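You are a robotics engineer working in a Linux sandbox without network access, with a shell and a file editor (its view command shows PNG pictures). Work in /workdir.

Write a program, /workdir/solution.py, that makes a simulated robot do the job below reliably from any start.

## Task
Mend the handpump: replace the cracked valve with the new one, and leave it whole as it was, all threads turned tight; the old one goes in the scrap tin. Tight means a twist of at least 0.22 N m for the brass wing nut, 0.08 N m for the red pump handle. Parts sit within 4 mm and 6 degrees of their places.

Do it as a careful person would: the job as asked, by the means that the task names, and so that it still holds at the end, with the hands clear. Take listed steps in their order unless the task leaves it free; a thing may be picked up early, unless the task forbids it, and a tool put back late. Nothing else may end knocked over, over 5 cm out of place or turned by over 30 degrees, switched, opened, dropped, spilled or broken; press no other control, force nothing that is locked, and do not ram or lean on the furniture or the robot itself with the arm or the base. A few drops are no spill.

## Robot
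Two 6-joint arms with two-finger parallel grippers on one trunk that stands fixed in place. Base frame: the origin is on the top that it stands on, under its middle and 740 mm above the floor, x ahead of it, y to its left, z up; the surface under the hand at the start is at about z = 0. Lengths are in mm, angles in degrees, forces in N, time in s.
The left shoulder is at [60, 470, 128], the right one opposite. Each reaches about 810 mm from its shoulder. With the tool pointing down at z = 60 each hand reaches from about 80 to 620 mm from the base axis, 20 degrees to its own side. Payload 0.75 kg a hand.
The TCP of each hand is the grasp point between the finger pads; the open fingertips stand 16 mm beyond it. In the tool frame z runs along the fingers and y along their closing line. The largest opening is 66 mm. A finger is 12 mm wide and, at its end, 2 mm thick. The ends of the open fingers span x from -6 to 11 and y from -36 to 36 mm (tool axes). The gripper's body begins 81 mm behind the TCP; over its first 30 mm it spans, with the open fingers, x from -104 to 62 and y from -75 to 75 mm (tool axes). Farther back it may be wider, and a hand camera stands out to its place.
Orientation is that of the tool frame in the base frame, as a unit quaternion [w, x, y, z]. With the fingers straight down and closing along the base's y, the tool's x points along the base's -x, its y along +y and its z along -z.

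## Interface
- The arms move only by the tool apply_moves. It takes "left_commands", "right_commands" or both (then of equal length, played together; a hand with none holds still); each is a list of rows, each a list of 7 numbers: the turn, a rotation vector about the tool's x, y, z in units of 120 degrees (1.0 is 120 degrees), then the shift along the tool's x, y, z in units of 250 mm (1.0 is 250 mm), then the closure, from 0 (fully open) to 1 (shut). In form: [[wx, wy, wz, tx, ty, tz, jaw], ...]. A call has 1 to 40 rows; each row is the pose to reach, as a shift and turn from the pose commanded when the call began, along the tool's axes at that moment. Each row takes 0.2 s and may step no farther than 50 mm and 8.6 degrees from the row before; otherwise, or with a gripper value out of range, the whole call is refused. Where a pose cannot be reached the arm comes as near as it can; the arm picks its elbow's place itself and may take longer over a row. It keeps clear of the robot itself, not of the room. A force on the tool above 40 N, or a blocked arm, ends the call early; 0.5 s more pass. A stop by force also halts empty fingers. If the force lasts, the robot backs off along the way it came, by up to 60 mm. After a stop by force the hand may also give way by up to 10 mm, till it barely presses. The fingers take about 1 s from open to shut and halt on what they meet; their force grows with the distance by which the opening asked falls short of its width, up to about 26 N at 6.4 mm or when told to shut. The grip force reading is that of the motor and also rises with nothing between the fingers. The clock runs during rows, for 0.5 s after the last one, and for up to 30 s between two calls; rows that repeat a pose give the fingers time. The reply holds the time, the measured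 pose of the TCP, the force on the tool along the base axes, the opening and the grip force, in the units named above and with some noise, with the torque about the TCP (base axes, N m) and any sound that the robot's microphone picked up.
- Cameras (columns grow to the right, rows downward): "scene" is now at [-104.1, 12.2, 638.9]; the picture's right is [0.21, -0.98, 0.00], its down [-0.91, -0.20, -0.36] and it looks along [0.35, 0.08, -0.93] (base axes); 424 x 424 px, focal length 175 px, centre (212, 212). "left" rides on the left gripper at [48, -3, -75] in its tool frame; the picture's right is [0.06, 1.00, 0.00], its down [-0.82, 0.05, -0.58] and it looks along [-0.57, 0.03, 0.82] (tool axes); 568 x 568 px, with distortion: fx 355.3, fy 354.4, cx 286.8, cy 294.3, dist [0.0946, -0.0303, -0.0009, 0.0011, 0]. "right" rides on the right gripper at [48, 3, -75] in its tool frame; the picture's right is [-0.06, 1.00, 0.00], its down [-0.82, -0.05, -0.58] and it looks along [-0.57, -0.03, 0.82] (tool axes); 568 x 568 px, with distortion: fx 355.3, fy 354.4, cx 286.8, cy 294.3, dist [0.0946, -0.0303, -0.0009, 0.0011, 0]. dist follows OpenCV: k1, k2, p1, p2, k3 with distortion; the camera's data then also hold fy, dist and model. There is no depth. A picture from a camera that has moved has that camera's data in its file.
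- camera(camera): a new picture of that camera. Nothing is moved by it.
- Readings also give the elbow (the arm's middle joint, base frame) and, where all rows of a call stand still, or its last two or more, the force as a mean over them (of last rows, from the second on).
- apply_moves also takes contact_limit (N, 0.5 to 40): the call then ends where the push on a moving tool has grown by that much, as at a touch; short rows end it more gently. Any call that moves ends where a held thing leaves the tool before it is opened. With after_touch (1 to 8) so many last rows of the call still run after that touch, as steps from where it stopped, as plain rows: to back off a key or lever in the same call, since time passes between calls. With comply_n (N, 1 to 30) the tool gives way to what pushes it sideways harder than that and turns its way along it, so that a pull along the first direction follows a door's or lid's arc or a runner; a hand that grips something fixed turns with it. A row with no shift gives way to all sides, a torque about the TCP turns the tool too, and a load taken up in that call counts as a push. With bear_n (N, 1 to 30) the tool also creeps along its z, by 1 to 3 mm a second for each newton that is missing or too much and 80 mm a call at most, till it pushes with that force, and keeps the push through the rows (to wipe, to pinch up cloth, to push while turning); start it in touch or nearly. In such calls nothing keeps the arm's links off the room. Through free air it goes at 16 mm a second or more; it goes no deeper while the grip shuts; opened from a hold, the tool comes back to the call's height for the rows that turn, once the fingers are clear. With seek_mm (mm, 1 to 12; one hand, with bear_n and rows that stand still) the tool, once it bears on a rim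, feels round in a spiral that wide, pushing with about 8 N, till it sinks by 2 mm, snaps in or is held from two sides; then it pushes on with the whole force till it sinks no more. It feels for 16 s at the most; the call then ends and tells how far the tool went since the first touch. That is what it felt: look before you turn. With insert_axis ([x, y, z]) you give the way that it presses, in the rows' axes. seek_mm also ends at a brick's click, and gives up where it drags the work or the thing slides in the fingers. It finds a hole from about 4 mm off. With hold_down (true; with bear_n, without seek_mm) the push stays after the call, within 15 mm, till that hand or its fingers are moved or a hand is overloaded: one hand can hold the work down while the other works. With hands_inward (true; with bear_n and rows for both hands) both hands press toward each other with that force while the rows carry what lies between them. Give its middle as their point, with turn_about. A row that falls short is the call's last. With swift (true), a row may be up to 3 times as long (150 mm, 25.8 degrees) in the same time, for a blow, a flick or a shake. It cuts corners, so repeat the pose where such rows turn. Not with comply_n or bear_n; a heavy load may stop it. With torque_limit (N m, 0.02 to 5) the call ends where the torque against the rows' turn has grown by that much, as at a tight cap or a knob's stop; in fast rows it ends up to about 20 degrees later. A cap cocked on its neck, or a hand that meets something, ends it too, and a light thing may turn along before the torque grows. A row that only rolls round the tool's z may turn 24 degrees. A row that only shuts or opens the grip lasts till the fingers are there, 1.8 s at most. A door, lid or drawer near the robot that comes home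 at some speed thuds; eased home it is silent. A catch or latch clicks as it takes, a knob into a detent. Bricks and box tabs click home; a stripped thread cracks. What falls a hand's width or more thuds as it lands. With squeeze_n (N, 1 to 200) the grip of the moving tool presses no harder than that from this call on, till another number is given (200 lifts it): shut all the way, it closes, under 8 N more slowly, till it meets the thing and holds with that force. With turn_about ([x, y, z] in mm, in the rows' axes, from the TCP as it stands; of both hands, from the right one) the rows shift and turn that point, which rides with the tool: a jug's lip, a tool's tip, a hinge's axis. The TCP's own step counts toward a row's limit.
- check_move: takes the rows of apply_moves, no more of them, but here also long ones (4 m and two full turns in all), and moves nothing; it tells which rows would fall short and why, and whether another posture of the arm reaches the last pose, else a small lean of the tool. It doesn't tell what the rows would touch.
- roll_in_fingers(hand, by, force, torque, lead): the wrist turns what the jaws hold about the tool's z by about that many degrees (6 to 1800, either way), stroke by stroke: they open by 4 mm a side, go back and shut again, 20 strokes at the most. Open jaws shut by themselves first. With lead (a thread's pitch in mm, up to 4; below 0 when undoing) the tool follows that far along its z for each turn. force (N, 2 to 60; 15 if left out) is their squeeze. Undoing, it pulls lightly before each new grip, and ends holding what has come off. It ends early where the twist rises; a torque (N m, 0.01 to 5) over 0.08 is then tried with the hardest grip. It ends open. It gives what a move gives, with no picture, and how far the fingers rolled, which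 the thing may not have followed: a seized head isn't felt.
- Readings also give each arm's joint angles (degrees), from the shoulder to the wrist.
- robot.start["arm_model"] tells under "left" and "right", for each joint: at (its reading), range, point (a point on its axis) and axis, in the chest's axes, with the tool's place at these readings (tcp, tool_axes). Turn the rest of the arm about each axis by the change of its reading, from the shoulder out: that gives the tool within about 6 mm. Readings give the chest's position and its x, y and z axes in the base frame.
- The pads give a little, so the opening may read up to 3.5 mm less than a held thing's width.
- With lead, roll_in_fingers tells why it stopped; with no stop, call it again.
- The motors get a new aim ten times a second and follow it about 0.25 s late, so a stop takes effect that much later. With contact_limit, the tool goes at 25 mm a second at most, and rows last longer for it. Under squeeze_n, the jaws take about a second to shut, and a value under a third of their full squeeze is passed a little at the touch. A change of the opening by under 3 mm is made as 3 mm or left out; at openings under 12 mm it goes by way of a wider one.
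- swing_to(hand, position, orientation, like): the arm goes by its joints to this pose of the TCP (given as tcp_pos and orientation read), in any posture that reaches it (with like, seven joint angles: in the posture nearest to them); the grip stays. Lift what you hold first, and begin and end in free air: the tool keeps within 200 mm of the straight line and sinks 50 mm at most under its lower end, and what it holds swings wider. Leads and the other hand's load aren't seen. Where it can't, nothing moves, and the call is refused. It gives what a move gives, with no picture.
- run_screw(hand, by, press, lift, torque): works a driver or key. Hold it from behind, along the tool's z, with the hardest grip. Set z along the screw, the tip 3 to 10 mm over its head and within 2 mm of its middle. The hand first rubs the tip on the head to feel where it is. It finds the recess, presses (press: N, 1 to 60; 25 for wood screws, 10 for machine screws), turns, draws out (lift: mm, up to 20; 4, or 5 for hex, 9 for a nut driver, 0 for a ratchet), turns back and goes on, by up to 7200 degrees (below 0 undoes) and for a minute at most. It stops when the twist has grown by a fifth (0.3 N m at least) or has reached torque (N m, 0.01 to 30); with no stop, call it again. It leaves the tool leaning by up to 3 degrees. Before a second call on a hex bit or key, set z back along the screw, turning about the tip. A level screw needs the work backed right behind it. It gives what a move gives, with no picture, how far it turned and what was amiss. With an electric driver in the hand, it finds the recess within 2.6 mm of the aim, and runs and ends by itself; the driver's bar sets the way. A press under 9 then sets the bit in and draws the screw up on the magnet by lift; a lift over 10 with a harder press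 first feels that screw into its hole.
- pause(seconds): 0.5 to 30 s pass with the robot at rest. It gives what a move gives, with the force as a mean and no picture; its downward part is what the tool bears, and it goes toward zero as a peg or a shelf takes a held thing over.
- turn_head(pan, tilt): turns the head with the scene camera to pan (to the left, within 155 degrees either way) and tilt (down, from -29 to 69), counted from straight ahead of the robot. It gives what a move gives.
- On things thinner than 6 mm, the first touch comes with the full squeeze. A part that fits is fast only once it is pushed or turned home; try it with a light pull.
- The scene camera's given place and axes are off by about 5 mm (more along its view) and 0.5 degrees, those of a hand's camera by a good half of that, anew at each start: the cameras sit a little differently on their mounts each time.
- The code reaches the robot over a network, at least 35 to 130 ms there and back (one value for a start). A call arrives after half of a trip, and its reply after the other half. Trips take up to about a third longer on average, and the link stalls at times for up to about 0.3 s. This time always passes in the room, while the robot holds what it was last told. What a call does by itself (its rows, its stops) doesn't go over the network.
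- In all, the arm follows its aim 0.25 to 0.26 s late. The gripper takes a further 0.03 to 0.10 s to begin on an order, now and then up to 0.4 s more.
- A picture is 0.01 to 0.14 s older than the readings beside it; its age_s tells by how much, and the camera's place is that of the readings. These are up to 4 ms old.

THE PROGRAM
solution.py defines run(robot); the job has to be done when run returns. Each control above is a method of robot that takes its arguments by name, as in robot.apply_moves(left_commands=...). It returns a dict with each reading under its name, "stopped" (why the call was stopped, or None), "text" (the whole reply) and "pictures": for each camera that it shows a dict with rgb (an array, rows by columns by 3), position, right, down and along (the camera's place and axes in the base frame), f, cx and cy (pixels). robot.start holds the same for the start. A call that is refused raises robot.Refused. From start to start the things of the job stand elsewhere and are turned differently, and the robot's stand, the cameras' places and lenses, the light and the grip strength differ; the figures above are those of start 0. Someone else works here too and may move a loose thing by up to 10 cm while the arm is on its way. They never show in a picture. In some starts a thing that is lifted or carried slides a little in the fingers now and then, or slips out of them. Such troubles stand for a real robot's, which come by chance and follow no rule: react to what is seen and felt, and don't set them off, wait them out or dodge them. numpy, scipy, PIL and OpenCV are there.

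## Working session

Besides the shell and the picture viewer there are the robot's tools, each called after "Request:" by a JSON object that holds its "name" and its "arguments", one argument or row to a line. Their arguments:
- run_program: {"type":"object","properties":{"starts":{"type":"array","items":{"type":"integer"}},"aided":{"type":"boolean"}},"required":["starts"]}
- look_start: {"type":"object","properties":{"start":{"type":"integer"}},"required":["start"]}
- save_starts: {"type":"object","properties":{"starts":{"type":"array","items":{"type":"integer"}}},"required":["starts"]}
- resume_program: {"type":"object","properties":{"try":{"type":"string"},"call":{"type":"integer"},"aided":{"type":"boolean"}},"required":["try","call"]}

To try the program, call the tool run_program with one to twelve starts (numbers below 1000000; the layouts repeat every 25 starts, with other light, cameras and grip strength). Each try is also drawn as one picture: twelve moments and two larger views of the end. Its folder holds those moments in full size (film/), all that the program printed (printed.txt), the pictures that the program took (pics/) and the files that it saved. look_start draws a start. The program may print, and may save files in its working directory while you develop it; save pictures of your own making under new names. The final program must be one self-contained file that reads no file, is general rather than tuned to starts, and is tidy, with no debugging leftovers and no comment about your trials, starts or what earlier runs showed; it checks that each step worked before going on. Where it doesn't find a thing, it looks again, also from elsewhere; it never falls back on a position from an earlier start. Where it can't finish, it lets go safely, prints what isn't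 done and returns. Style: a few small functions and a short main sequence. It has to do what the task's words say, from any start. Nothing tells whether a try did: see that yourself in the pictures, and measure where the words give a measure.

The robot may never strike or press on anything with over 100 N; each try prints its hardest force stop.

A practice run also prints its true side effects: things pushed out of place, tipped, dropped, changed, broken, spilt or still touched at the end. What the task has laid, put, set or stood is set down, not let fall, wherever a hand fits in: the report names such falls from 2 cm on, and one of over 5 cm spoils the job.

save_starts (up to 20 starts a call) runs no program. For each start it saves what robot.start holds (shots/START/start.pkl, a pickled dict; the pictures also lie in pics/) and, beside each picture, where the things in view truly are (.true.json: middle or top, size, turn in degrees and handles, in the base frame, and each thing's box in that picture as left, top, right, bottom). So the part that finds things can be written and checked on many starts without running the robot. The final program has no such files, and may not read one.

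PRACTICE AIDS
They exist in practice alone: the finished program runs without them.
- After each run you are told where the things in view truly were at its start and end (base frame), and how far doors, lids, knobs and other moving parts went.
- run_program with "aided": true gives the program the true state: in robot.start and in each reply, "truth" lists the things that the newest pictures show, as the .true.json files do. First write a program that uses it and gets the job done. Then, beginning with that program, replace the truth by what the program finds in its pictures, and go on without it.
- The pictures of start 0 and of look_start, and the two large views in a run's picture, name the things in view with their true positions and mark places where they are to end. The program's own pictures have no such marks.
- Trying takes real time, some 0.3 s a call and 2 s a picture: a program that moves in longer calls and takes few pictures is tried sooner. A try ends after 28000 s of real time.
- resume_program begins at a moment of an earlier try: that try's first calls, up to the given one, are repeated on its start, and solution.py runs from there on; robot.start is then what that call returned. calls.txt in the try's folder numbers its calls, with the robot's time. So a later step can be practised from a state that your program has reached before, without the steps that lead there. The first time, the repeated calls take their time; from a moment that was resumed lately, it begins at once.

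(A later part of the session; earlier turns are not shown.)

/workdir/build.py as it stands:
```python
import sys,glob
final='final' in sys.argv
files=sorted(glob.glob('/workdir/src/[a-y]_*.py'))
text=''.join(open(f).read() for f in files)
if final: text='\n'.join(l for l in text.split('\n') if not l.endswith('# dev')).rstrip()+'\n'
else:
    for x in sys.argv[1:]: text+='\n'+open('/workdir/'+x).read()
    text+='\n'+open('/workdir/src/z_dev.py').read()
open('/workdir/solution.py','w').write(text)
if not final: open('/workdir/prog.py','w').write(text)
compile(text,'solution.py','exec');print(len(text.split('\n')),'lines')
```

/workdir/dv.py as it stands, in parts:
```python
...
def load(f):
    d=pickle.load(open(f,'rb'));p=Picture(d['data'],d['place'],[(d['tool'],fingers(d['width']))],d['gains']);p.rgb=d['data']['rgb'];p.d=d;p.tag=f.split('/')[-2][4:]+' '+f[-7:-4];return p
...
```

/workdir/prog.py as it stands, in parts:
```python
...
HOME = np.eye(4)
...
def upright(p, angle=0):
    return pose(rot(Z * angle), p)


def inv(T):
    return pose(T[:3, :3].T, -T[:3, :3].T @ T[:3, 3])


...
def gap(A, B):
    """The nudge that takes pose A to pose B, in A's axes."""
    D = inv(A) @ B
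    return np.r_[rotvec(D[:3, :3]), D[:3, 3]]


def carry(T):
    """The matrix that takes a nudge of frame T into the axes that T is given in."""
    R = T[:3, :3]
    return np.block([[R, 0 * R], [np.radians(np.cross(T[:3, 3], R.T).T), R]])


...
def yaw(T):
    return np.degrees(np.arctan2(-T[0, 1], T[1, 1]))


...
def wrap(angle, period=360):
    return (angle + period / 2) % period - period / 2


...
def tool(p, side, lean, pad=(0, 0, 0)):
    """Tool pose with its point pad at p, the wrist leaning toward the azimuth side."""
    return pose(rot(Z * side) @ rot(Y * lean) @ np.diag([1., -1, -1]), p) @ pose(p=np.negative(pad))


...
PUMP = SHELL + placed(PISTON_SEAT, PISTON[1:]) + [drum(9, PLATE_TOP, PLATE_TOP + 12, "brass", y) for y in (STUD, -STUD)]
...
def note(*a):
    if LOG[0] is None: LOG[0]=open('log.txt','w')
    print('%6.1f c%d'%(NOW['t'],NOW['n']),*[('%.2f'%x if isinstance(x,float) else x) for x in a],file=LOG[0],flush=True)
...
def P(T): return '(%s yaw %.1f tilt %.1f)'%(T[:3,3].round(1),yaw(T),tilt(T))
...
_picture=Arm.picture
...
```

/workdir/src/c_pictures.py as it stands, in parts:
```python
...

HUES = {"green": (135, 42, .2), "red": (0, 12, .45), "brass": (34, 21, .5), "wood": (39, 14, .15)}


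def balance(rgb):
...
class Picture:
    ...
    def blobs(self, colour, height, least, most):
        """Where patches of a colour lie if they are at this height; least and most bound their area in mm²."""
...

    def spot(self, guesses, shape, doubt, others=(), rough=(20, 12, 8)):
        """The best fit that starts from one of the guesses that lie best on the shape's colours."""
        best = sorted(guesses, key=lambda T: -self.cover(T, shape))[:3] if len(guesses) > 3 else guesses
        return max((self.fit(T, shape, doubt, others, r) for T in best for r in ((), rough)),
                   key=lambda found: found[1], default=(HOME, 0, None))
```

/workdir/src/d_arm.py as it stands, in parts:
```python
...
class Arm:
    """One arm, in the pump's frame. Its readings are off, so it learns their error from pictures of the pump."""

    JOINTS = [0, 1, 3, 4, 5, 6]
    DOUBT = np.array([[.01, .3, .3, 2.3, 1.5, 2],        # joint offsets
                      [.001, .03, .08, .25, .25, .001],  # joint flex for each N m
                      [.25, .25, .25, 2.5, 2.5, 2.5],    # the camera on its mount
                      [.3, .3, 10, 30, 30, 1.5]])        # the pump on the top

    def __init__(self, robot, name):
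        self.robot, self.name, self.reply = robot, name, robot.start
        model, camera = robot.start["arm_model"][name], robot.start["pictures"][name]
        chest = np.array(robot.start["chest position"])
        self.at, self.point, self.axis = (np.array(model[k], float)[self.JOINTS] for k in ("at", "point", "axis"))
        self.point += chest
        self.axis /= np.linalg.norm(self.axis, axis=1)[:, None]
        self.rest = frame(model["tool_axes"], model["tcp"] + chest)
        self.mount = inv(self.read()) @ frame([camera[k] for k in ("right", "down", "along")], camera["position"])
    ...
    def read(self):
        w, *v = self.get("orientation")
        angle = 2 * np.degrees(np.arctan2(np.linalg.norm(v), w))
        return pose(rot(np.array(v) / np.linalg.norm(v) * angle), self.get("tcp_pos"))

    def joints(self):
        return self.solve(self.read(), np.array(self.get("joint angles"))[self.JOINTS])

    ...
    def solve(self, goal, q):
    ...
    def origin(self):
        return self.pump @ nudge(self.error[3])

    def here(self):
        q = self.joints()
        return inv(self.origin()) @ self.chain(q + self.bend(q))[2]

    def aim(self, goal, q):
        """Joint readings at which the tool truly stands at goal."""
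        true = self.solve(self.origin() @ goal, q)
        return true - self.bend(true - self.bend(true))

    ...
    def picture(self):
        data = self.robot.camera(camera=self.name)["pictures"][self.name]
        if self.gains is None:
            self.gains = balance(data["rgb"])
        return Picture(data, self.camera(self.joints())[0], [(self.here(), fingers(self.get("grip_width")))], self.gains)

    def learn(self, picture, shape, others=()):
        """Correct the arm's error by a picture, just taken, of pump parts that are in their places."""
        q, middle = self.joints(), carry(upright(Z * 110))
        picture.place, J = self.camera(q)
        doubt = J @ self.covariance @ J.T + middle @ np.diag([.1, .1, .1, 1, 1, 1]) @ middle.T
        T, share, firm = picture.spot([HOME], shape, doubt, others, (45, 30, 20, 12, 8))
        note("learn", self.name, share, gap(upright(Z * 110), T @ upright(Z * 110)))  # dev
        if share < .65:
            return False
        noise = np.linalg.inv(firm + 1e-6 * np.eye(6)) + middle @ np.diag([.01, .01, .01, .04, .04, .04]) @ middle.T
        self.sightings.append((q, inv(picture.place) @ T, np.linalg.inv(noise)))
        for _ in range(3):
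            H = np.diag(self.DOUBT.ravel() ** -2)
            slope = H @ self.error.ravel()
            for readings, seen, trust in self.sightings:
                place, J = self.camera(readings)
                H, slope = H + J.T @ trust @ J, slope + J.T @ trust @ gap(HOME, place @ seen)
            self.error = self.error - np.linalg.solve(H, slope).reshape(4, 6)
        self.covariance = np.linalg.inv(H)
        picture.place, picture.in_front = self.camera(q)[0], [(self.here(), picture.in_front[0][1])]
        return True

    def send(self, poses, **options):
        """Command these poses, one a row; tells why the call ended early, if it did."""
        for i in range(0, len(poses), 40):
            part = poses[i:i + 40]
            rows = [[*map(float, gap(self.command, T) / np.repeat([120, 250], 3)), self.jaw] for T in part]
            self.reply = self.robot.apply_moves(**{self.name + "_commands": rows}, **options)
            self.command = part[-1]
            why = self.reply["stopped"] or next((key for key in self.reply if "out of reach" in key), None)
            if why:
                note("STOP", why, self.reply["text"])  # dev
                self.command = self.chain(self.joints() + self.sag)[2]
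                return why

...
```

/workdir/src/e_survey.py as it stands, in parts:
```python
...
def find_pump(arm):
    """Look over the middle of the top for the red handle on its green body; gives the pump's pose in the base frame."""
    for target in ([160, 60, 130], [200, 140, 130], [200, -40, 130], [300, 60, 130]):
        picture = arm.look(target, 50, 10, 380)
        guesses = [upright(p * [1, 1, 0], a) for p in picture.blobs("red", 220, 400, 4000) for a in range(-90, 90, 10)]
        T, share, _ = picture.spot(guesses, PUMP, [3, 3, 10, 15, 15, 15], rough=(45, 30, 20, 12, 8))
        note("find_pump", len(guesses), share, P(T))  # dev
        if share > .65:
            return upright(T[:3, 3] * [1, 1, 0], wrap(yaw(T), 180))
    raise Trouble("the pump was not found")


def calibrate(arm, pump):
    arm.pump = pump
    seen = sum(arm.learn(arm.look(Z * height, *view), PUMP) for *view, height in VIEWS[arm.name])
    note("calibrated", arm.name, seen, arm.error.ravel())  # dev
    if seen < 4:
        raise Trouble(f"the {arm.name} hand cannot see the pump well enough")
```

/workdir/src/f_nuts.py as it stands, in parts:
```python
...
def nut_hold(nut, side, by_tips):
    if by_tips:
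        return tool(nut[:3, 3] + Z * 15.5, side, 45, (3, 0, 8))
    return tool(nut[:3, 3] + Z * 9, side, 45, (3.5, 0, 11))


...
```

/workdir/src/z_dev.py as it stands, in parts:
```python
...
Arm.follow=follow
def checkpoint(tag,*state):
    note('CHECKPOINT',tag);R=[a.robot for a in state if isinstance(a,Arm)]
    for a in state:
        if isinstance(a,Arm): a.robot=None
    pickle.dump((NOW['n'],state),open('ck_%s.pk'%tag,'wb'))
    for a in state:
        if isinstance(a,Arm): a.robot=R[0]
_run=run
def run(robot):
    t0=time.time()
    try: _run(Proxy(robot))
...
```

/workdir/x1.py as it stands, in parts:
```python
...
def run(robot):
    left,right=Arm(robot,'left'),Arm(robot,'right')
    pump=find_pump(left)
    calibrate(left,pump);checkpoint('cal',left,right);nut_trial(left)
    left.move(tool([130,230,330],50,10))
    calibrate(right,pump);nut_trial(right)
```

```bash
cd /workdir && python3 - <<'E'
import re
s=open('src/d_arm.py').read()
old=s[s.index("    def learn(self"):s.index("    def send(self")]
new='''    def learn(self, picture, shape, others=()):
        """Correct the arm's error by a picture, just taken, of pump parts that are in their places."""
        J = self.camera(self.joints())[1]
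        T, share, firm = picture.spot([HOME], shape, J @ self.covariance @ J.T + 16 * self.NOISE, others, FAR)
        note("learn", self.name, share, gap(upright(Z * 110), T @ upright(Z * 110)))  # dev
        if share > .65:
            self.correct(picture, T, firm)
        return share > .65

    def correct(self, picture, pump, firm):
        q, doubt = self.joints(), np.linalg.inv(firm + 1e-6 * np.eye(6)) + self.NOISE
        self.sightings.append((q, inv(picture.place) @ pump, np.linalg.inv(doubt)))
        for _ in range(3):
            H = np.diag(self.DOUBT.ravel() ** -2)
            slope = H @ self.error.ravel()
            for readings, seen, trust in self.sightings:
                place, J = self.camera(readings)
                H, slope = H + J.T @ trust @ J, slope + J.T @ trust @ gap(HOME, place @ seen)
            self.error = self.error - np.linalg.solve(H, slope).reshape(4, 6)
        self.covariance = np.linalg.inv(H)
        picture.place, picture.in_front = self.camera(q)[0], [(self.here(), picture.in_front[0][1])]

'''
s=s.replace(old,new).replace('''# the pump on the top
''','''# the pump on the top
    NOISE = carry(upright(Z * 110)) @ np.diag([.01, .01, .01, .05, .05, .05]) @ carry(upright(Z * 110)).T
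''')
open('src/d_arm.py','w').write(s)
s=open('src/c_pictures.py').read()
s=s.replace('''"wood": (39, 14, .15)}
''','''"wood": (39, 14, .15)}
NEAR, FAR = (20, 12, 8), (45, 30, 20, 12, 8)  # how many pixels off a fit looks for a colour's edge, step by step
''').replace("rough=(20, 12, 8)):","rough=NEAR):")
open('src/c_pictures.py','w').write(s)
s=open('src/e_survey.py').read()
s=s.replace('''T, share, _ = picture.spot(guesses, PUMP, [3, 3, 10, 15, 15, 15], rough=(45, 30, 20, 12, 8))''','''T, share, firm = picture.spot(guesses, PUMP, [3, 3, 10, 15, 15, 15], rough=FAR)''')
s=s.replace('''            return upright(T[:3, 3] * [1, 1, 0], wrap(yaw(T), 180))
''','''            arm.pump = upright(T[:3, 3] * [1, 1, 0], yaw(T))
            return arm.correct(picture, T, firm)
''').replace("; gives the pump's pose in the base frame","").replace("def calibrate(arm, pump):\n    arm.pump = pump\n","def calibrate(arm):\n").replace("arm.error.ravel())","arm.error.ravel(), P(arm.origin()))")
open('src/e_survey.py','w').write(s)
s=open('x1.py').read()
s=s.replace("pump=find_pump(left)","find_pump(left)").replace("calibrate(left,pump)","calibrate(left)").replace("calibrate(right,pump)","right.pump=left.origin();calibrate(right)")
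open('x1.py','w').write(s)
E
python3 build.py x1.py && cat > t8.py <<'E'
from dv import *
for run in sorted(glob.glob('runs/017_start*')):
    class R: start=pickle.load(open(run+'/start.pk','rb'))
    class Rob:
        def camera(s,camera): return {'pictures':{camera:d['pic']}}
    out=[]
    for name in('left','right'):
        A=Arm(R,name);A.robot=Rob();F=sorted(glob.glob(run+'/*%s_v.pkl'%name[0]))
        if name=='left':
            d=pickle.load(open(F[0],'rb'));A.reply=d['last'];p=prog._picture(A)
            guesses = [upright(x * [1, 1, 0], a) for x in p.blobs("red", 220, 400, 4000) for a in range(-90, 90, 10)]
            T,share,firm=p.spot(guesses,PUMP,[3,3,10,15,15,15],rough=FAR);A.pump=upright(T[:3,3]*[1,1,0],yaw(T));A.correct(p,T,firm);F=F[1:];L=A;out+=[len(guesses),round(share,2),P(A.origin())]
        else: A.pump=L.origin()
        n=0
        for f in F:
            d=pickle.load(open(f,'rb'));A.reply=d['last'];n+=A.learn(prog._picture(A),PUMP)
        out+=[n,P(A.origin())]
        if name=='left': out+=[A.aim(tool([0,0,221],90,55,(3,0,4)),np.array([73.,-21,128,38,23,-45]))[0].round(1)]
        else: out+=[A.aim(nut_hold(upright([0,-60,150]),-76,0),np.array([-73.,-21,128,0,43,0]))[0].round(1)]
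    print(run[-7:],*out)
E
python3 t8.py
```

```text
654 lines
_start1 18 0.92 ([136.4  88.8   0.4] yaw -0.9 tilt 0.1) 6 ([140.7  82.4  -0.1] yaw 0.8 tilt 0.3) 70.1 6 ([130.1  78.4  -0. ] yaw -0.6 tilt 0.6) -287.2
start10 18 0.88 ([127.7  77.6  -0.2] yaw 0.2 tilt 0.1) 6 ([130.2  79.5   0. ] yaw -0.3 tilt 0.2) 72.6 6 ([133.1  77.5   0.7] yaw -0.7 tilt 0.5) -287.5
start12 18 0.9 ([128.1  81.7   0.2] yaw -1.1 tilt 0.0) 6 ([132.2  80.6   0.1] yaw 0.1 tilt 0.4) 72.7 6 ([137.   78.5   0.8] yaw -0.5 tilt 0.1) -287.7
start13 18 0.88 ([122.5  78.2  -0. ] yaw -1.2 tilt 0.1) 6 ([120.8  75.7  -1.7] yaw -0.7 tilt 0.1) 74.6 6 ([136.4  76.5  -0.5] yaw -0.8 tilt 0.2) -287.7
start17 18 0.92 ([122.8  70.   -0.7] yaw 0.2 tilt 0.0) 6 ([118.6  74.6  -1.8] yaw -1.3 tilt 0.1) 74.8 6 ([129.9  80.2  -1.3] yaw -0.2 tilt 0.1) -286.8
_start2 18 0.9 ([127.9  90.6   0. ] yaw -1.9 tilt 0.0) 6 ([136.4  81.1  -0.1] yaw 0.3 tilt 0.4) 71.2 6 ([133.7  77.3  -0.2] yaw -0.9 tilt 0.2) -286.9
start21 18 0.89 ([123.9  75.4  -0.1] yaw -0.3 tilt 0.0) 6 ([124.7  76.8  -1.5] yaw -0.6 tilt 0.5) 74.5 6 ([129.2  78.3  -0.3] yaw -0.3 tilt 0.1) -286.7
start23 18 0.88 ([131.9  86.2  -0.2] yaw 0.2 tilt 0.2) 6 ([132.8  85.5   0.4] yaw 1.1 tilt 0.5) 73.0 6 ([120.2  83.   -0.2] yaw 0.7 tilt 0.3) -285.4
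_start3 18 0.94 ([143.8  88.4   0.5] yaw 1.7 tilt 0.1) 6 ([146.8  84.4   0.3] yaw 1.6 tilt 0.4) 69.3 6 ([132.5  79.1  -0.6] yaw 0.1 tilt 0.4) -287.0
_start4 18 0.9 ([135.8  77.2   0. ] yaw 0.7 tilt 0.1) 6 ([132.3  78.9  -0.6] yaw -0.2 tilt 0.2) 72.3 6 ([145.7  76.    0.4] yaw -0.3 tilt 0.1) -289.2
_start5 18 0.88 ([132.5  81.3  -0.1] yaw -0.8 tilt 0.0) 6 ([130.   78.9   1.1] yaw -0.3 tilt 0.2) 72.7 6 ([137.9  75.3   1.8] yaw -1.1 tilt 0.2) -287.9
_start9 18 0.88 ([136.9  72.9   0.2] yaw 2.6 tilt 0.1) 6 ([127.5  77.7   0.2] yaw -0.5 tilt 0.3) 73.0 6 ([119.8  82.   -0.5] yaw 0.8 tilt 0.3) -285.8
```

Request:
{"name": "run_program", "arguments": {
  "starts": [0,3,10],
  "aided": true
}}

```text
start 0: the program ran to its end; ended at 19 s after 16 calls; force stops 0; side effects: none; picture: runs/018_start0/film.png
truly, at the start (base frame, mm): new valve middle [65.0, 251.0, 11.0], turned -73.0 degrees; pump barrel middle [105.0, 80.0, 85.0], turned -90.0 degrees; pump head plate middle [130.0, 80.0, 141.0], turned -90.0 degrees; brass wing nut middle [130.0, 140.0, 158.0], turned -90.0 degrees; brass wing nut middle [130.0, 20.0, 158.0], turned -90.0 degrees; red pump handle middle [130.0, 80.0, 215.0], turned -90.0 degrees; cis scrap top [20.0, -144.0, 4.0], turned -77.0 degrees; leaflet middle [411.0, 381.0, 133.0], turned -81.0 degrees; press ring middle [280.0, -160.0, 18.0], turned -98.0 degrees
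truly, at the end (base frame, mm): new valve middle [65.0, 251.0, 11.0], turned -73.0 degrees; pump barrel middle [105.0, 80.0, 85.0], turned -90.0 degrees; pump piston middle [130.0, 80.0, 130.0], turned -90.0 degrees; pump head plate middle [130.0, 80.0, 141.0], turned -90.0 degrees; brass wing nut middle [130.0, 140.0, 158.0], turned -90.0 degrees; brass wing nut middle [130.0, 20.0, 158.0], turned -90.0 degrees; red pump handle middle [130.0, 80.0, 215.0], turned -90.0 degrees; cis scrap top [20.0, -144.0, 4.0], turned -77.0 degrees; press ring middle [280.0, -160.0, 18.0], turned -98.0 degrees; scrap tin middle [20.0, -144.0, 15.0], turned -77.0 degrees; leaflet middle [411.0, 381.0, 133.0], turned -81.0 degrees
      ~~~~~~~~~~^^^^^^^^^^^^^^^^^^
  File "solution.py", line 645, in checkpoint
    pickle.dump((NOW['n'],state),open('ck_%s.pk'%tag,'wb'))
    ~~~~~~~~~~~^^^^^^^^^^^^^^^^^^^^^^^^^^^^^^^^^^^^^^^^^^^^
_pickle.PicklingError: Can't pickle <class '<run_path>.Arm'>: import of module '<run_path>' failed

t 18.6

start 3: the program ran to its end; ended at 18 s after 16 calls; force stops 0; side effects: none; picture: runs/018_start3/film.png
truly, at the start (base frame, mm): new valve middle [39.0, 303.0, 11.0], turned 21.0 degrees; pump barrel middle [105.0, 80.0, 85.0], turned -90.0 degrees; pump piston middle [130.0, 80.0, 130.0], turned -90.0 degrees; pump head plate middle [130.0, 80.0, 141.0], turned -90.0 degrees; brass wing nut middle [130.0, 140.0, 158.0], turned -90.0 degrees; brass wing nut middle [130.0, 20.0, 158.0], turned -90.0 degrees; red pump handle middle [130.0, 80.0, 215.0], turned -90.0 degrees; cis scrap top [113.0, -212.0, 4.0], turned -92.0 degrees; leaflet middle [433.0, 263.0, 133.0], turned -91.0 degrees; press ring middle [280.0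, -160.0, 18.0], turned -98.0 degrees; scrap tin middle [113.0, -212.0, 15.0], turned -92.0 degrees
truly, at the end (base frame, mm): new valve middle [39.0, 303.0, 11.0], turned 21.0 degrees; pump barrel middle [105.0, 80.0, 85.0], turned -90.0 degrees; pump piston middle [130.0, 80.0, 130.0], turned -90.0 degrees; pump head plate middle [130.0, 80.0, 141.0], turned -90.0 degrees; brass wing nut middle [130.0, 140.0, 158.0], turned -90.0 degrees; brass wing nut middle [130.0, 20.0, 158.0], turned -90.0 degrees; red pump handle middle [130.0, 80.0, 215.0], turned -90.0 degrees; cis scrap top [113.0, -212.0, 4.0], turned -92.0 degrees; press ring middle [280.0, -160.0, 18.0], turned -98.0 degrees; leaflet middle [433.0, 263.0, 133.0], turned -91.0 degrees; scrap tin middle [113.0, -212.0, 15.0], turned -92.0 degrees
      ~~~~~~~~~~^^^^^^^^^^^^^^^^^^
  File "solution.py", line 645, in checkpoint
    pickle.dump((NOW['n'],state),open('ck_%s.pk'%tag,'wb'))
    ~~~~~~~~~~~^^^^^^^^^^^^^^^^^^^^^^^^^^^^^^^^^^^^^^^^^^^^
_pickle.PicklingError: Can't pickle <class '<run_path>.Arm'>: import of module '<run_path>' failed

t 17.5

start 10: the program ran to its end; ended at 19 s after 16 calls; force stops 0; side effects: none; picture: runs/018_start10/film.png
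truly, at the start (base frame, mm): new valve middle [102.0, 193.0, 11.0], turned 76.0 degrees; pump barrel middle [105.0, 80.0, 85.0], turned -90.0 degrees; pump head plate middle [130.0, 80.0, 141.0], turned -90.0 degrees; brass wing nut middle [130.0, 20.0, 158.0], turned -90.0 degrees; red pump handle middle [130.0, 80.0, 215.0], turned -90.0 degrees; cis scrap top [45.0, -156.0, 4.0], turned -98.0 degrees; leaflet middle [337.0, 254.0, 133.0], turned -104.0 degrees; press ring middle [280.0, -160.0, 18.0], turned -98.0 degrees
truly, at the end (base frame, mm): new valve middle [102.0, 193.0, 11.0], turned 76.0 degrees; pump barrel middle [105.0, 80.0, 85.0], turned -90.0 degrees; pump piston middle [130.0, 80.0, 130.0], turned -90.0 degrees; pump head plate middle [130.0, 80.0, 141.0], turned -90.0 degrees; brass wing nut middle [130.0, 140.0, 158.0], turned -90.0 degrees; brass wing nut middle [130.0, 20.0, 158.0], turned -90.0 degrees; red pump handle middle [130.0, 80.0, 215.0], turned -90.0 degrees; cis scrap top [45.0, -156.0, 4.0], turned -98.0 degrees; leaflet middle [337.0, 254.0, 133.0], turned -104.0 degrees; press ring middle [280.0, -160.0, 18.0], turned -98.0 degrees; scrap tin middle [45.0, -156.0, 15.0], turned -98.0 degrees
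      ~~~~~~~~~~^^^^^^^^^^^^^^^^^^
  File "solution.py", line 645, in checkpoint
    pickle.dump((NOW['n'],state),open('ck_%s.pk'%tag,'wb'))
    ~~~~~~~~~~~^^^^^^^^^^^^^^^^^^^^^^^^^^^^^^^^^^^^^^^^^^^^
_pickle.PicklingError: Can't pickle <class '<run_path>.Arm'>: import of module '<run_path>' failed

t 18.7
```

```bash
cd /workdir && python3 - <<'E'
s=open('src/z_dev.py').read()
old=s[s.index("def checkpoint"):s.index("_run=run")]
new='''def checkpoint(tag,*state):
    note('CHECKPOINT',tag)
    pickle.dump([('ARM',{k:v for k,v in a.__dict__.items() if k!='robot'}) if isinstance(a,Arm) else ('',a) for a in state],open('ck_%s.pk'%tag,'wb'))
def restore(robot,run,start,tag):
    out=[]
    for kind,a in pickle.load(open('/workdir/runs/%03d_start%d/ck_%s.pk'%(run,start,tag),'rb')):
        if kind: d=a;a=Arm.__new__(Arm);a.__dict__.update(d);a.robot=robot
        out.append(a)
    return out
'''
open('src/z_dev.py','w').write(s.replace(old,new))
E
python3 build.py x1.py; cat runs/018_start3/log.txt | head -20
```

```text
656 lines
   4.4 c2 PIC 1 left
   4.4 c2 find_pump 18 0.92 ([101.7  69.8  24.4] yaw 0.8 tilt 5.0)
   5.9 c4 PIC 2 left
   5.9 c4 learn left 0.92 [0.08 0.19 0.08 0.86 0.28 0.34]
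   8.5 c6 PIC 3 left
   8.5 c6 learn left 0.79 [-0.15  0.65 -0.02 -1.18 -0.97 -1.89]
  10.1 c8 PIC 4 left
  10.1 c8 learn left 0.77 [-0.43 -0.72 -0.6  -2.03 -1.01  3.04]
  11.8 c10 PIC 5 left
  11.8 c10 learn left 0.84 [ 0.1   0.25  0.21 -0.08 -0.09  1.24]
  13.2 c12 PIC 6 left
  13.2 c12 learn left 0.86 [ 0.28  0.04  0.14 -1.89  0.72 -0.28]
  15.8 c14 PIC 7 left
  15.8 c14 learn left 0.87 [ 0.12 -0.01  0.07  0.41  1.28 -1.61]
  17.5 c16 PIC 8 left
  17.5 c16 learn left 0.86 [-0.11 -0.08  0.21 -0.03  0.48 -0.36]
  17.5 c16 calibrated left 7 [ 0.    0.21  0.41 -4.85 -1.72 -0.95  0.    0.01 -0.13  0.16  0.33 -0.   -0.07  0.08  0.05  2.07 -1.6   1.97 -0.18  0.05  0.93 44.81 14.21  0.31] ([146.3  84.7   0.3] yaw 1.7 tilt 0.2)
  17.5 c16 CHECKPOINT cal
  17.5 c16 Traceback (most recent call last):
  File "solution.py", line 651, in run
```

Request:
{"name": "run_program", "arguments": {
  "starts": [0,3],
  "aided": true
}}

```text
start 0: the program ran to its end; ended at 500 s after 314 calls; force stops 2, the hardest at 51 N; side effects: cis nut is still touched; picture: runs/019_start0/film.png
truly, at the start (base frame, mm): new valve middle [65.0, 251.0, 11.0], turned -73.0 degrees; pump barrel middle [105.0, 80.0, 85.0], turned -90.0 degrees; pump head plate middle [130.0, 80.0, 141.0], turned -90.0 degrees; brass wing nut middle [130.0, 140.0, 158.0], turned -90.0 degrees; brass wing nut middle [130.0, 20.0, 158.0], turned -90.0 degrees; red pump handle middle [130.0, 80.0, 215.0], turned -90.0 degrees; cis scrap top [20.0, -144.0, 4.0], turned -77.0 degrees; leaflet middle [411.0, 381.0, 133.0], turned -81.0 degrees; press ring middle [280.0, -160.0, 18.0], turned -98.0 degrees
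truly, at the end (base frame, mm): new valve middle [65.0, 251.0, 11.0], turned -73.0 degrees; pump barrel middle [105.0, 80.0, 85.0], turned -90.0 degrees; pump piston middle [130.0, 80.0, 131.0], turned -100.0 degrees; pump head plate middle [129.0, 81.0, 141.0], turned -90.0 degrees; brass wing nut middle [130.0, 140.0, 164.0], turned 157.0 degrees; brass wing nut middle [130.0, 20.0, 161.0], turned -82.0 degrees; red pump handle middle [129.0, 80.0, 215.0], turned -100.0 degrees; cis scrap top [20.0, -144.0, 4.0], turned -77.0 degrees; scrap tin middle [20.0, -144.0, 15.0], turned -77.0 degrees; press ring middle [280.0, -160.0, 18.0], turned -98.0 degrees; leaflet middle [411.0, 381.0, 133.0], turned -81.0 degrees
t 500.1

start 3: the program ran to its end; ended at 489 s after 324 calls; force stops 1, the hardest at 52 N; side effects: cis nut is still touched; cis handle is still touched; picture: runs/019_start3/film.png
truly, at the start (base frame, mm): new valve middle [39.0, 303.0, 11.0], turned 21.0 degrees; pump barrel middle [105.0, 80.0, 85.0], turned -90.0 degrees; pump piston middle [130.0, 80.0, 130.0], turned -90.0 degrees; pump head plate middle [130.0, 80.0, 141.0], turned -90.0 degrees; brass wing nut middle [130.0, 140.0, 158.0], turned -90.0 degrees; brass wing nut middle [130.0, 20.0, 158.0], turned -90.0 degrees; red pump handle middle [130.0, 80.0, 215.0], turned -90.0 degrees; cis scrap top [113.0, -212.0, 4.0], turned -92.0 degrees; leaflet middle [433.0, 263.0, 133.0], turned -91.0 degrees; press ring middle [280.0, -160.0, 18.0], turned -98.0 degrees; scrap tin middle [113.0, -212.0, 15.0], turned -92.0 degrees
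truly, at the end (base frame, mm): new valve middle [39.0, 303.0, 11.0], turned 21.0 degrees; pump barrel middle [105.0, 80.0, 85.0], turned -90.0 degrees; pump piston middle [129.0, 80.0, 131.0], turned -95.0 degrees; pump head plate middle [129.0, 81.0, 141.0], turned -90.0 degrees; brass wing nut middle [130.0, 140.0, 165.0], turned 86.0 degrees; brass wing nut middle [130.0, 20.0, 162.0], turned -80.0 degrees; red pump handle middle [127.0, 81.0, 215.0], turned -95.0 degrees; cis scrap top [113.0, -212.0, 4.0], turned -92.0 degrees; press ring middle [280.0, -160.0, 18.0], turned -98.0 degrees; scrap tin middle [113.0, -212.0, 15.0], turned -92.0 degrees; leaflet middle [433.0, 263.0, 133.0], turned -91.0 degrees
t 489.4
```

```bash
cd /workdir && grep -v "PIC\|learn" runs/019_start0/log.txt | sed 's/TRUE\[nut/T[/; s/  */ /g' | cut -c1-175 | head -75
```

```text
 4.4 c2 find_pump 18 0.89 ([137.5 77.3 -4.9] yaw 2.7 tilt 0.8)
 18.6 c16 calibrated left 7 [-0. -0.14 -0.24 0.7 -0. -2.81 0. 0. -0.04 0.2 0.09 -0. 0.23 -0.14 -0.05 0.34 0.17 -1.71 -0.05 -0.3 -3.17 -6.34 2.55 0.07] ([131.1 79.5 0.1] yaw -0
 18.6 c16 CHECKPOINT cal
 22.2 c19 see_nut 0.78 ([ -0.3 59.7 147.4] yaw 91.1 tilt 0.1) T[ [0, 60, 158] yaw -90.0 tilt 0 z [147.0, 170.0]]
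 25.8 c22 hold 1.08 1 p[ 2. 60.6 171.1] side 1 lean 45 F[3.5, -1.8, 0.2] M[0.04, -0.02, -0.06] w38.8/26.4 [ 0.15 0.31 0.25 -1.39 -0.59 0.77]
 29.6 c23 turned p[ -0.1 62.8 171.4] side 95 lean 45 F[3.0, -8.3, 0.0] M[-0.04, 0.25, -0.06] w38.8/26.0
 33.4 c26 see_nut 0.80 ([ 0.5 59.6 147.2] yaw 5.0 tilt 0.0) T[ [0, 60, 159] yaw 4.0 tilt 0 z [147.0, 170.0]]
 43.6 c30 spun p[ -7.8 71.8 182.9] side 65 lean 38 F[0.6, 4.7, -0.8] M[0.04, 0.05, -0.07] w0.0/20.9 [-0.23 0. -0.34 1.62 3.18 -2.83]
 47.1 c34 see_nut 0.80 ([ 0.5 59.9 147.6] yaw -0.6 tilt 0.1) T[ [0, 60, 159] yaw 179.0 tilt 0 z [148.0, 171.0]]
 62.7 c39 spun p[ -7.8 73.9 183.9] side 66 lean 38 F[0.5, 3.8, 0.5] M[0.02, 0.02, -0.06] w0.0/20.2 [-0.85 0.17 -0.23 3.12 2.53 -1.62]
 66.4 c43 see_nut 0.74 ([ 0.5 59.9 149.1] yaw -11.3 tilt 0.0) T[ [0, 60, 160] yaw 169.0 tilt 0 z [149.0, 172.0]]
 70.5 c46 see_nut 0.83 ([ -0.2 59.8 149.5] yaw -10.4 tilt 0.1) T[ [0, 60, 160] yaw 169.0 tilt 0 z [149.0, 172.0]]
 74.3 c49 hold -10 0 p[ 5. 59.6 168.6] side -10 lean 45 F[3.2, -1.4, 0.5] M[0.0, 0.09, -0.02] w16.8/26.2 [ 0.05 0.15 -0.22 -0.1 -0.48 0.37]
 78.3 c50 turned p[ -0.4 65.6 168.5] side 95 lean 45 F[2.4, -9.9, -0.1] M[-0.02, 0.15, -0.03] w16.8/26.3 T[ [0, 60, 161] yaw -87.0 tilt 0 z [149.0, 172.0]]
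 79.6 c51 pull 0.50 p[ -0.7 66.1 169. ] side 95 lean 45 F[4.8, -14.5, -7.8] M[-0.16, -0.04, 0.05] w16.8/25.5
 86.5 c55 see_nut 0.81 ([ -0.2 59.6 149.9] yaw 92.4 tilt 0.0) T[ [0, 60, 161] yaw -87.0 tilt 0 z [149.0, 172.0]]
 91.5 c59 hold 2.38 1 p[ 3.2 60.6 173.3] side 2 lean 45 F[1.6, -0.6, 5.2] M[0.02, -0.02, -0.06] w38.8/26.0 [ 0.07 -0.18 -0.03 -0.39 -0.42 0.13]
 95.5 c60 turned p[ -0.2 63.7 173.4] side 95 lean 45 F[3.2, -8.8, -2.4] M[0.0, 0.17, -0.08] w38.8/25.8 T[ [0, 60, 161] yaw 6.0 tilt 0 z [150.0, 173.0]]
 96.7 c61 pull 0.58 p[ -0.3 64.5 174. ] side 95 lean 44 F[5.4, -12.3, -10.6] M[-0.07, -0.04, 0.01] w38.8/26.0
 103.1 c65 see_nut 0.80 ([ -0.1 59.6 150. ] yaw -173.1 tilt 0.1) T[ [0, 60, 161] yaw 6.0 tilt 0 z [150.0, 173.0]]
 106.2 c67 hold 6.91 0 p[ 5.2 61. 169.2] side 7 lean 45 F[-0.6, 0.6, 2.6] M[0.04, -0.04, 0.03] w16.8/25.6 [ 0.13 -0.18 -0.27 -0.01 -0.38 0.08]
 110.0 c68 turned p[ -0.5 65.8 168.9] side 95 lean 45 F[2.8, -3.0, 0.0] M[-0.01, 0.19, -0.03] w16.8/26.1 T[ [0, 60, 161] yaw 94.0 tilt 0 z [150.0, 173.0]]
 111.3 c69 pull 0.61 p[ -0.7 66.6 169.6] side 95 lean 45 F[5.0, -10.9, -10.6] M[-0.11, -0.05, 0.01] w16.8/25.9
 118.0 c73 see_nut 0.84 ([ -0.2 59.8 150.6] yaw -85.3 tilt 0.1) T[ [0, 60, 161] yaw 94.0 tilt 0 z [150.0, 173.0]]
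 121.5 c75 hold 4.71 1 p[ 3.2 60.5 173. ] side 4 lean 45 F[-0.1, 1.5, 4.0] M[0.07, -0.03, -0.08] w38.8/25.8 [ 0.44 -0.19 0.02 0.43 -0.28 0.87]
 125.3 c76 turned p[ -0.3 63.7 173.1] side 95 lean 45 F[2.0, -10.6, -3.0] M[-0.02, 0.22, 0.01] w38.8/26.1 T[ [0, 60, 162] yaw -175.0 tilt 0 z [150.0, 173.0]]
 126.7 c77 pull 0.90 p[ -0.5 65. 174. ] side 95 lean 44 F[4.3, -11.3, -11.6] M[-0.02, 0.0, 0.02] w38.8/26.0
 133.0 c81 see_nut 0.77 ([ -0.2 59.5 151. ] yaw 5.1 tilt 0.1) T[ [0, 60, 162] yaw -175.0 tilt 0 z [150.0, 173.0]]
 136.2 c83 hold 5.09 0 p[ 5.7 61. 169.6] side 5 lean 45 F[-0.5, -1.5, 2.4] M[0.08, -0.03, 0.05] w16.8/25.8 [-0.23 0.29 -0.19 0.84 -0.51 0.16]
 140.0 c84 turned p[ -0.6 66.3 169.7] side 95 lean 45 F[2.2, -3.9, -0.5] M[0.0, 0.12, -0.07] w16.8/26.5 T[ [0, 60, 162] yaw -86.0 tilt 0 z [150.0, 174.0]]
 141.2 c85 pull 0.70 p[ -0.7 67.1 170.4] side 95 lean 44 F[4.7, -12.2, -9.9] M[-0.16, -0.02, 0.01] w16.8/26.0
 148.4 c89 see_nut 0.85 ([ -0.3 59.6 150.9] yaw 93.6 tilt 0.1) T[ [0, 60, 162] yaw -86.0 tilt 0 z [150.0, 173.0]]
 153.9 c94 hold 3.58 1 p[ 3.9 60.5 173.5] side 4 lean 45 F[-0.1, 1.2, 2.1] M[-0.21, -0.07, -0.07] w38.8/25.8 [-0.03 -0.05 -0.28 0.74 -0.21 0.23]
 157.8 c95 turned p[ -0.1 64.3 173.4] side 95 lean 45 F[2.7, -7.8, 0.1] M[-0.03, 0.23, -0.05] w38.8/26.0 T[ [0, 60, 162] yaw 5.0 tilt 0 z [151.0, 174.0]]
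 159.0 c96 pull 0.57 p[ -0.5 64.9 173.9] side 95 lean 44 F[3.4, -10.2, -5.5] M[-0.07, 0.17, -0.05] w38.8/25.4
 165.8 c100 see_nut 0.78 ([ -0.3 59.3 151.1] yaw -174.4 tilt 0.1) T[ [0, 60, 162] yaw 5.0 tilt 0 z [151.0, 174.0]]
 168.9 c102 hold 5.56 0 p[ 5.8 60.9 169.5] side 6 lean 45 F[-0.1, -1.4, -0.1] M[0.03, -0.06, 0.01] w16.8/25.7 [-0.24 -0.17 -0.09 1.05 -0.35 0.2 ]
 172.7 c103 turned p[ -0.8 66.1 169.2] side 95 lean 45 F[1.8, -5.2, -0.2] M[0.01, 0.16, -0.06] w16.8/26.5 T[ [0, 60, 163] yaw 94.0 tilt 0 z [151.0, 174.0]]
 174.0 c104 pull 0.69 p[ -0.7 66.8 169.8] side 95 lean 44 F[3.7, -11.3, -10.4] M[-0.1, -0.03, 0.04] w16.8/25.6
 181.6 c108 see_nut 0.85 ([ -0.2 59.8 151.5] yaw -84.6 tilt 0.1) T[ [0, 60, 163] yaw 94.0 tilt 0 z [151.0, 174.0]]
 188.0 c114 hold 5.42 1 p[ 2.7 60.8 175.6] side 6 lean 45 F[0.3, -1.5, 0.2] M[0.01, -0.02, 0.02] w38.8/26.0 [-0.18 -0.07 -0.12 -1.13 -0.49 -0.06]
 191.9 c115 turned p[ -0.4 63.5 175.7] side 95 lean 45 F[0.8, -3.5, 1.1] M[0.06, 0.19, -0.07] w38.8/25.8 T[ [0, 60, 163] yaw -177.0 tilt 0 z [151.0, 174.0]]
 193.0 c116 pull 0.58 p[ -0.5 64.1 176.3] side 95 lean 45 F[0.9, -11.9, -10.3] M[-0.1, 0.04, 0.03] w38.8/26.7
 199.6 c120 see_nut 0.80 ([ -0.2 59.4 151.8] yaw 4.4 tilt 0.1) T[ [0, 60, 163] yaw -176.0 tilt 0 z [151.0, 174.0]]
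 202.7 c122 hold 4.36 0 p[ 5.6 60.6 171.1] side 4 lean 45 F[1.3, -1.4, 2.6] M[0.08, 0.01, -0.03] w16.8/26.7 [-0.08 0.07 0.01 0.21 -0.21 -0.26]
 206.6 c123 turned p[ -0.5 66.1 170.9] side 95 lean 45 F[2.1, -5.5, -0.5] M[0.0, 0.14, 0.0] w16.8/26.2 T[ [0, 60, 163] yaw -87.0 tilt 0 z [152.0, 175.0]]
 207.8 c124 pull 0.40 p[ -0.6 66.5 171.3] side 95 lean 45 F[3.4, -12.3, -10.7] M[-0.11, -0.05, 0.04] w16.8/25.1
 214.3 c128 see_nut 0.84 ([ -0.3 59.6 152. ] yaw 93.6 tilt 0.1) T[ [0, 60, 163] yaw -87.0 tilt 0 z [152.0, 175.0]]
 218.1 c131 hold 3.57 1 p[ 3. 60.8 176.1] side 4 lean 45 F[0.9, -2.7, -0.6] M[-0.03, 0.04, -0.05] w38.8/26.4 [-0.09 0.05 -0.14 -0.93 -0.58 -0.19]
 221.9 c132 turned p[ -0.2 63.4 176. ] side 95 lean 45 F[1.5, -6.2, 0.6] M[-0.06, 0.29, -0.03] w38.8/25.4 T[ [0, 60, 163] yaw 5.0 tilt 0 z [152.0, 175.0]]
 222.9 c133 pull 0.39 p[ -0.3 63.9 176.4] side 95 lean 45 F[4.6, -12.4, -9.6] M[-0.12, 0.0, 0.03] w38.8/26.0
 229.7 c137 see_nut 0.76 ([ -0.2 59.5 152.6] yaw -175.7 tilt 0.0) T[ [0, 60, 163] yaw 4.0 tilt 0 z [152.0, 175.0]]
 233.1 c139 hold 4.33 0 p[ 5.3 60.9 170.6] side 4 lean 45 F[-0.2, -2.4, 1.1] M[0.03, -0.05, 0.05] w16.8/26.1 [ 0.09 -0.04 0.16 0.92 -0.53 0.85]
 236.9 c140 turned p[ -0.8 65.9 170.5] side 95 lean 45 F[2.0, -6.9, -3.0] M[0.02, 0.13, -0.03] w16.8/26.1 T[ [0, 60, 164] yaw 95.0 tilt 0 z [152.0, 175.0]]
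 238.2 c141 pull 0.89 p[ -0.8 66.7 171.3] side 95 lean 44 F[3.6, -12.1, -12.0] M[-0.08, -0.02, 0.0] w16.8/25.9
 244.5 c145 see_nut 0.83 ([ -0.2 59.7 152.8] yaw -85.1 tilt 0.1) T[ [0, 60, 164] yaw 95.0 tilt 0 z [152.0, 175.0]]
 247.4 c147 hold 4.93 1 p[ 4. 60.9 176. ] side 5 lean 45 F[-0.2, 1.7, 4.6] M[-0.04, -0.01, -0.08] w38.8/26.2 [ 0.18 0.06 0.36 0.42 -0.52 -0.31]
 251.3 c148 turned p[ -0.3 64.3 175.7] side 95 lean 45 F[2.1, -4.6, 0.7] M[-0.04, 0.14, -0.06] w38.8/26.0 T[ [0, 60, 164] yaw -175.0 tilt 0 z [153.0, 176.0]]
 252.6 c149 pull 0.68 p[ -0.5 65.2 176.4] side 95 lean 44 F[4.2, -12.6, -10.9] M[-0.09, -0.05, 0.01] w38.8/26.3
 254.8 c151 STOP stopped in row 3 (left hand): the held thing left the tool; the commanded pose is now the measured one t: 254.8
left_tcp_pos: [167.8, 198.4, 219.3]
left_orientation: [0.206, 0.716, 0.633, -0.209]
left_force: [-1.7, 1.5, -0.4]
left_torque: [0.03, -0.01, 0.09]
left_grip_width: 0.0
left_gripper_force: 13.3
left_joint angles: [54.1, -30.5, 0.0, 126.7, 24.8, 58.9, -51.2]
left_elbow: [1.2, 551.9, 417.1]
right_tcp_pos: [300.5, -470.0, 324.8]
right_orientation: [-0.006, -0.002, 1.0, 0.003]
right_force: [-0.6, 0.2, -0.6]
right_torque: [0.03, -0.03, -0.03]
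right_grip_width: 66.1
right_gripper_force: 0.1
right_joint angles: [-0.2, -19.1, 0.0, 91.0, 0.3, 108.9, -0.4]
```

```bash
cd /workdir && for s in 0 3; do grep  "^ *[0-9.]* c[0-9]* " runs/019_start$s/log.txt | grep -B0 -A1 "spun\|STOP\|FREE\|inhand\|hover\|down\| on \|NOT\|SOUND\|calibrated right" | grep -v "^--\|PIC" | sed 's/TRUE\[nut/T[/; s/  */ /g' | cut -c1-185; grep -A2 spun runs/019_start$s/log.txt | grep see_nut | cut -c1-150; done
```

```text
 43.6 c30 spun p[ -7.8 71.8 182.9] side 65 lean 38 F[0.6, 4.7, -0.8] M[0.04, 0.05, -0.07] w0.0/20.9 [-0.23 0. -0.34 1.62 3.18 -2.83]
 62.7 c39 spun p[ -7.8 73.9 183.9] side 66 lean 38 F[0.5, 3.8, 0.5] M[0.02, 0.02, -0.06] w0.0/20.2 [-0.85 0.17 -0.23 3.12 2.53 -1.62]
 254.8 c151 STOP stopped in row 3 (left hand): the held thing left the tool; the commanded pose is now the measured one t: 254.8
 269.4 c163 calibrated right 5 [-0. 0.09 0.18 -2.4 2.03 1.96 0. -0.01 0.04 0.28 0.11 0. -0.12 0. 0.04 -0.36 -0.5 -2.52 0.43 -0.15 0.2 -2.78 -2.57 -0.51] ([128.3 77. -0.5] yaw -0.2 tilt 
 300.1 c185 STOP stopped in row 10 (right hand): the force on the tool passed its limit at 51 N (the readings are from after the stop); the commanded pose is now the measured one t: 300
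 300.1 c185 spun p[ -4.6 -78.3 178.1] side -59 lean 37 F[0.0, -2.9, 3.7] M[-0.16, -0.02, -0.02] w0.0/0.0 [-3.61 1.52 -0.98 -1.66 2.17 5.25]
 310.0 c193 STOP stopped in row 10 (right hand): the force on the tool passed its limit at 49 N (the readings are from after the stop); the commanded pose is now the measured one t: 310
 310.0 c193 spun p[ -4.1 -80.5 178. ] side -59 lean 36 F[-0.3, -0.4, -1.2] M[-0.03, 0.04, 0.0] w0.0/0.1 [-3.71 2.01 -0.99 1.69 2.87 6.15]
  47.1 c34 see_nut 0.80 ([  0.5  59.9 147.6] yaw -0.6 tilt 0.1) TRUE[nut [0, 60, 159] yaw 179.0 tilt 0 z [148.0, 171.0]]
  66.4 c43 see_nut 0.74 ([  0.5  59.9 149.1] yaw -11.3 tilt 0.0) TRUE[nut [0, 60, 160] yaw 169.0 tilt 0 z [149.0, 172.0]]
 303.8 c189 see_nut 0.83 ([  1.4 -59.4 146.9] yaw 97.1 tilt 0.1) TRUE[nut [0, -60, 158] yaw -83.0 tilt 0 z [147.0, 170.0]]
 313.7 c197 see_nut 0.79 ([  1.1 -59.4 146.1] yaw 97.3 tilt 0.1) TRUE[nut [0, -60, 158] yaw -82.0 tilt 0 z [147.0, 170.0]]
 42.5 c32 spun p[ -3.9 70.8 183.6] side 68 lean 38 F[4.0, 1.3, 0.5] M[0.0, -0.05, -0.05] w0.0/26.0 [-1.77 -0.29 -0.34 2.91 6.98 -3.63]
 61.1 c41 spun p[ 0.7 80.5 186. ] side 66 lean 38 F[4.8, -3.1, 1.2] M[-0.02, -0.04, -0.01] w0.0/24.6 [-0.89 -0.09 -0.25 1.5 3.79 -0.9 ]
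 240.8 c160 STOP stopped in row 4 (left hand): the held thing left the tool; the commanded pose is now the measured one t: 240.8
 254.7 c172 calibrated right 6 [ -0. 0.06 -0.23 0.57 -0.1 -1.6 0. -0.01 -0.08 0.2 0.06 -0. -0.23 0.15 0.07 0.77 0.96 3.52 0.22 -0.87 -1.07 -13.97 -3.78 -0.69] ([132.5 80.7 -0.3] yaw 0.6
 283.4 c192 STOP stopped in row 10 (right hand): the force on the tool passed its limit at 52 N (the readings are from after the stop); the commanded pose is now the measured one t: 283
 283.4 c192 spun p[ -1.1 -79.6 180.4] side -60 lean 36 F[0.4, -3.3, 4.3] M[-0.15, 0.01, 0.02] w0.0/0.1 [-2.94 1.84 -0.87 -0.88 -0.25 2.12]
 302.0 c201 spun p[ 0.6 -82.1 183.3] side -65 lean 38 F[0.1, 2.0, -0.8] M[0.0, 0.0, -0.02] w0.0/24.4 [-0.17 -0.35 -0. 0.42 0.44 0.24]
  46.1 c36 see_nut 0.84 ([  0.4  59.9 149.2] yaw -45.2 tilt 0.1) TRUE[nut [0, 60, 160] yaw -46.0 tilt 0 z [148.0, 171.0]]
  64.6 c45 see_nut 0.93 ([  0.1  60.1 150.8] yaw -57.1 tilt 0.1) TRUE[nut [0, 60, 161] yaw 123.0 tilt 0 z [150.0, 173.0]]
 286.9 c196 see_nut 0.83 ([  1.4 -59.2 146.8] yaw 102.3 tilt 0.2) TRUE[nut [0, -60, 158] yaw -78.0 tilt 0 z [147.0, 170.0]]
 305.5 c205 see_nut 0.85 ([  1.3 -59.5 147.9] yaw 97.6 tilt 0.2) TRUE[nut [0, -60, 160] yaw -82.0 tilt 0 z [148.0, 171.0]]
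```

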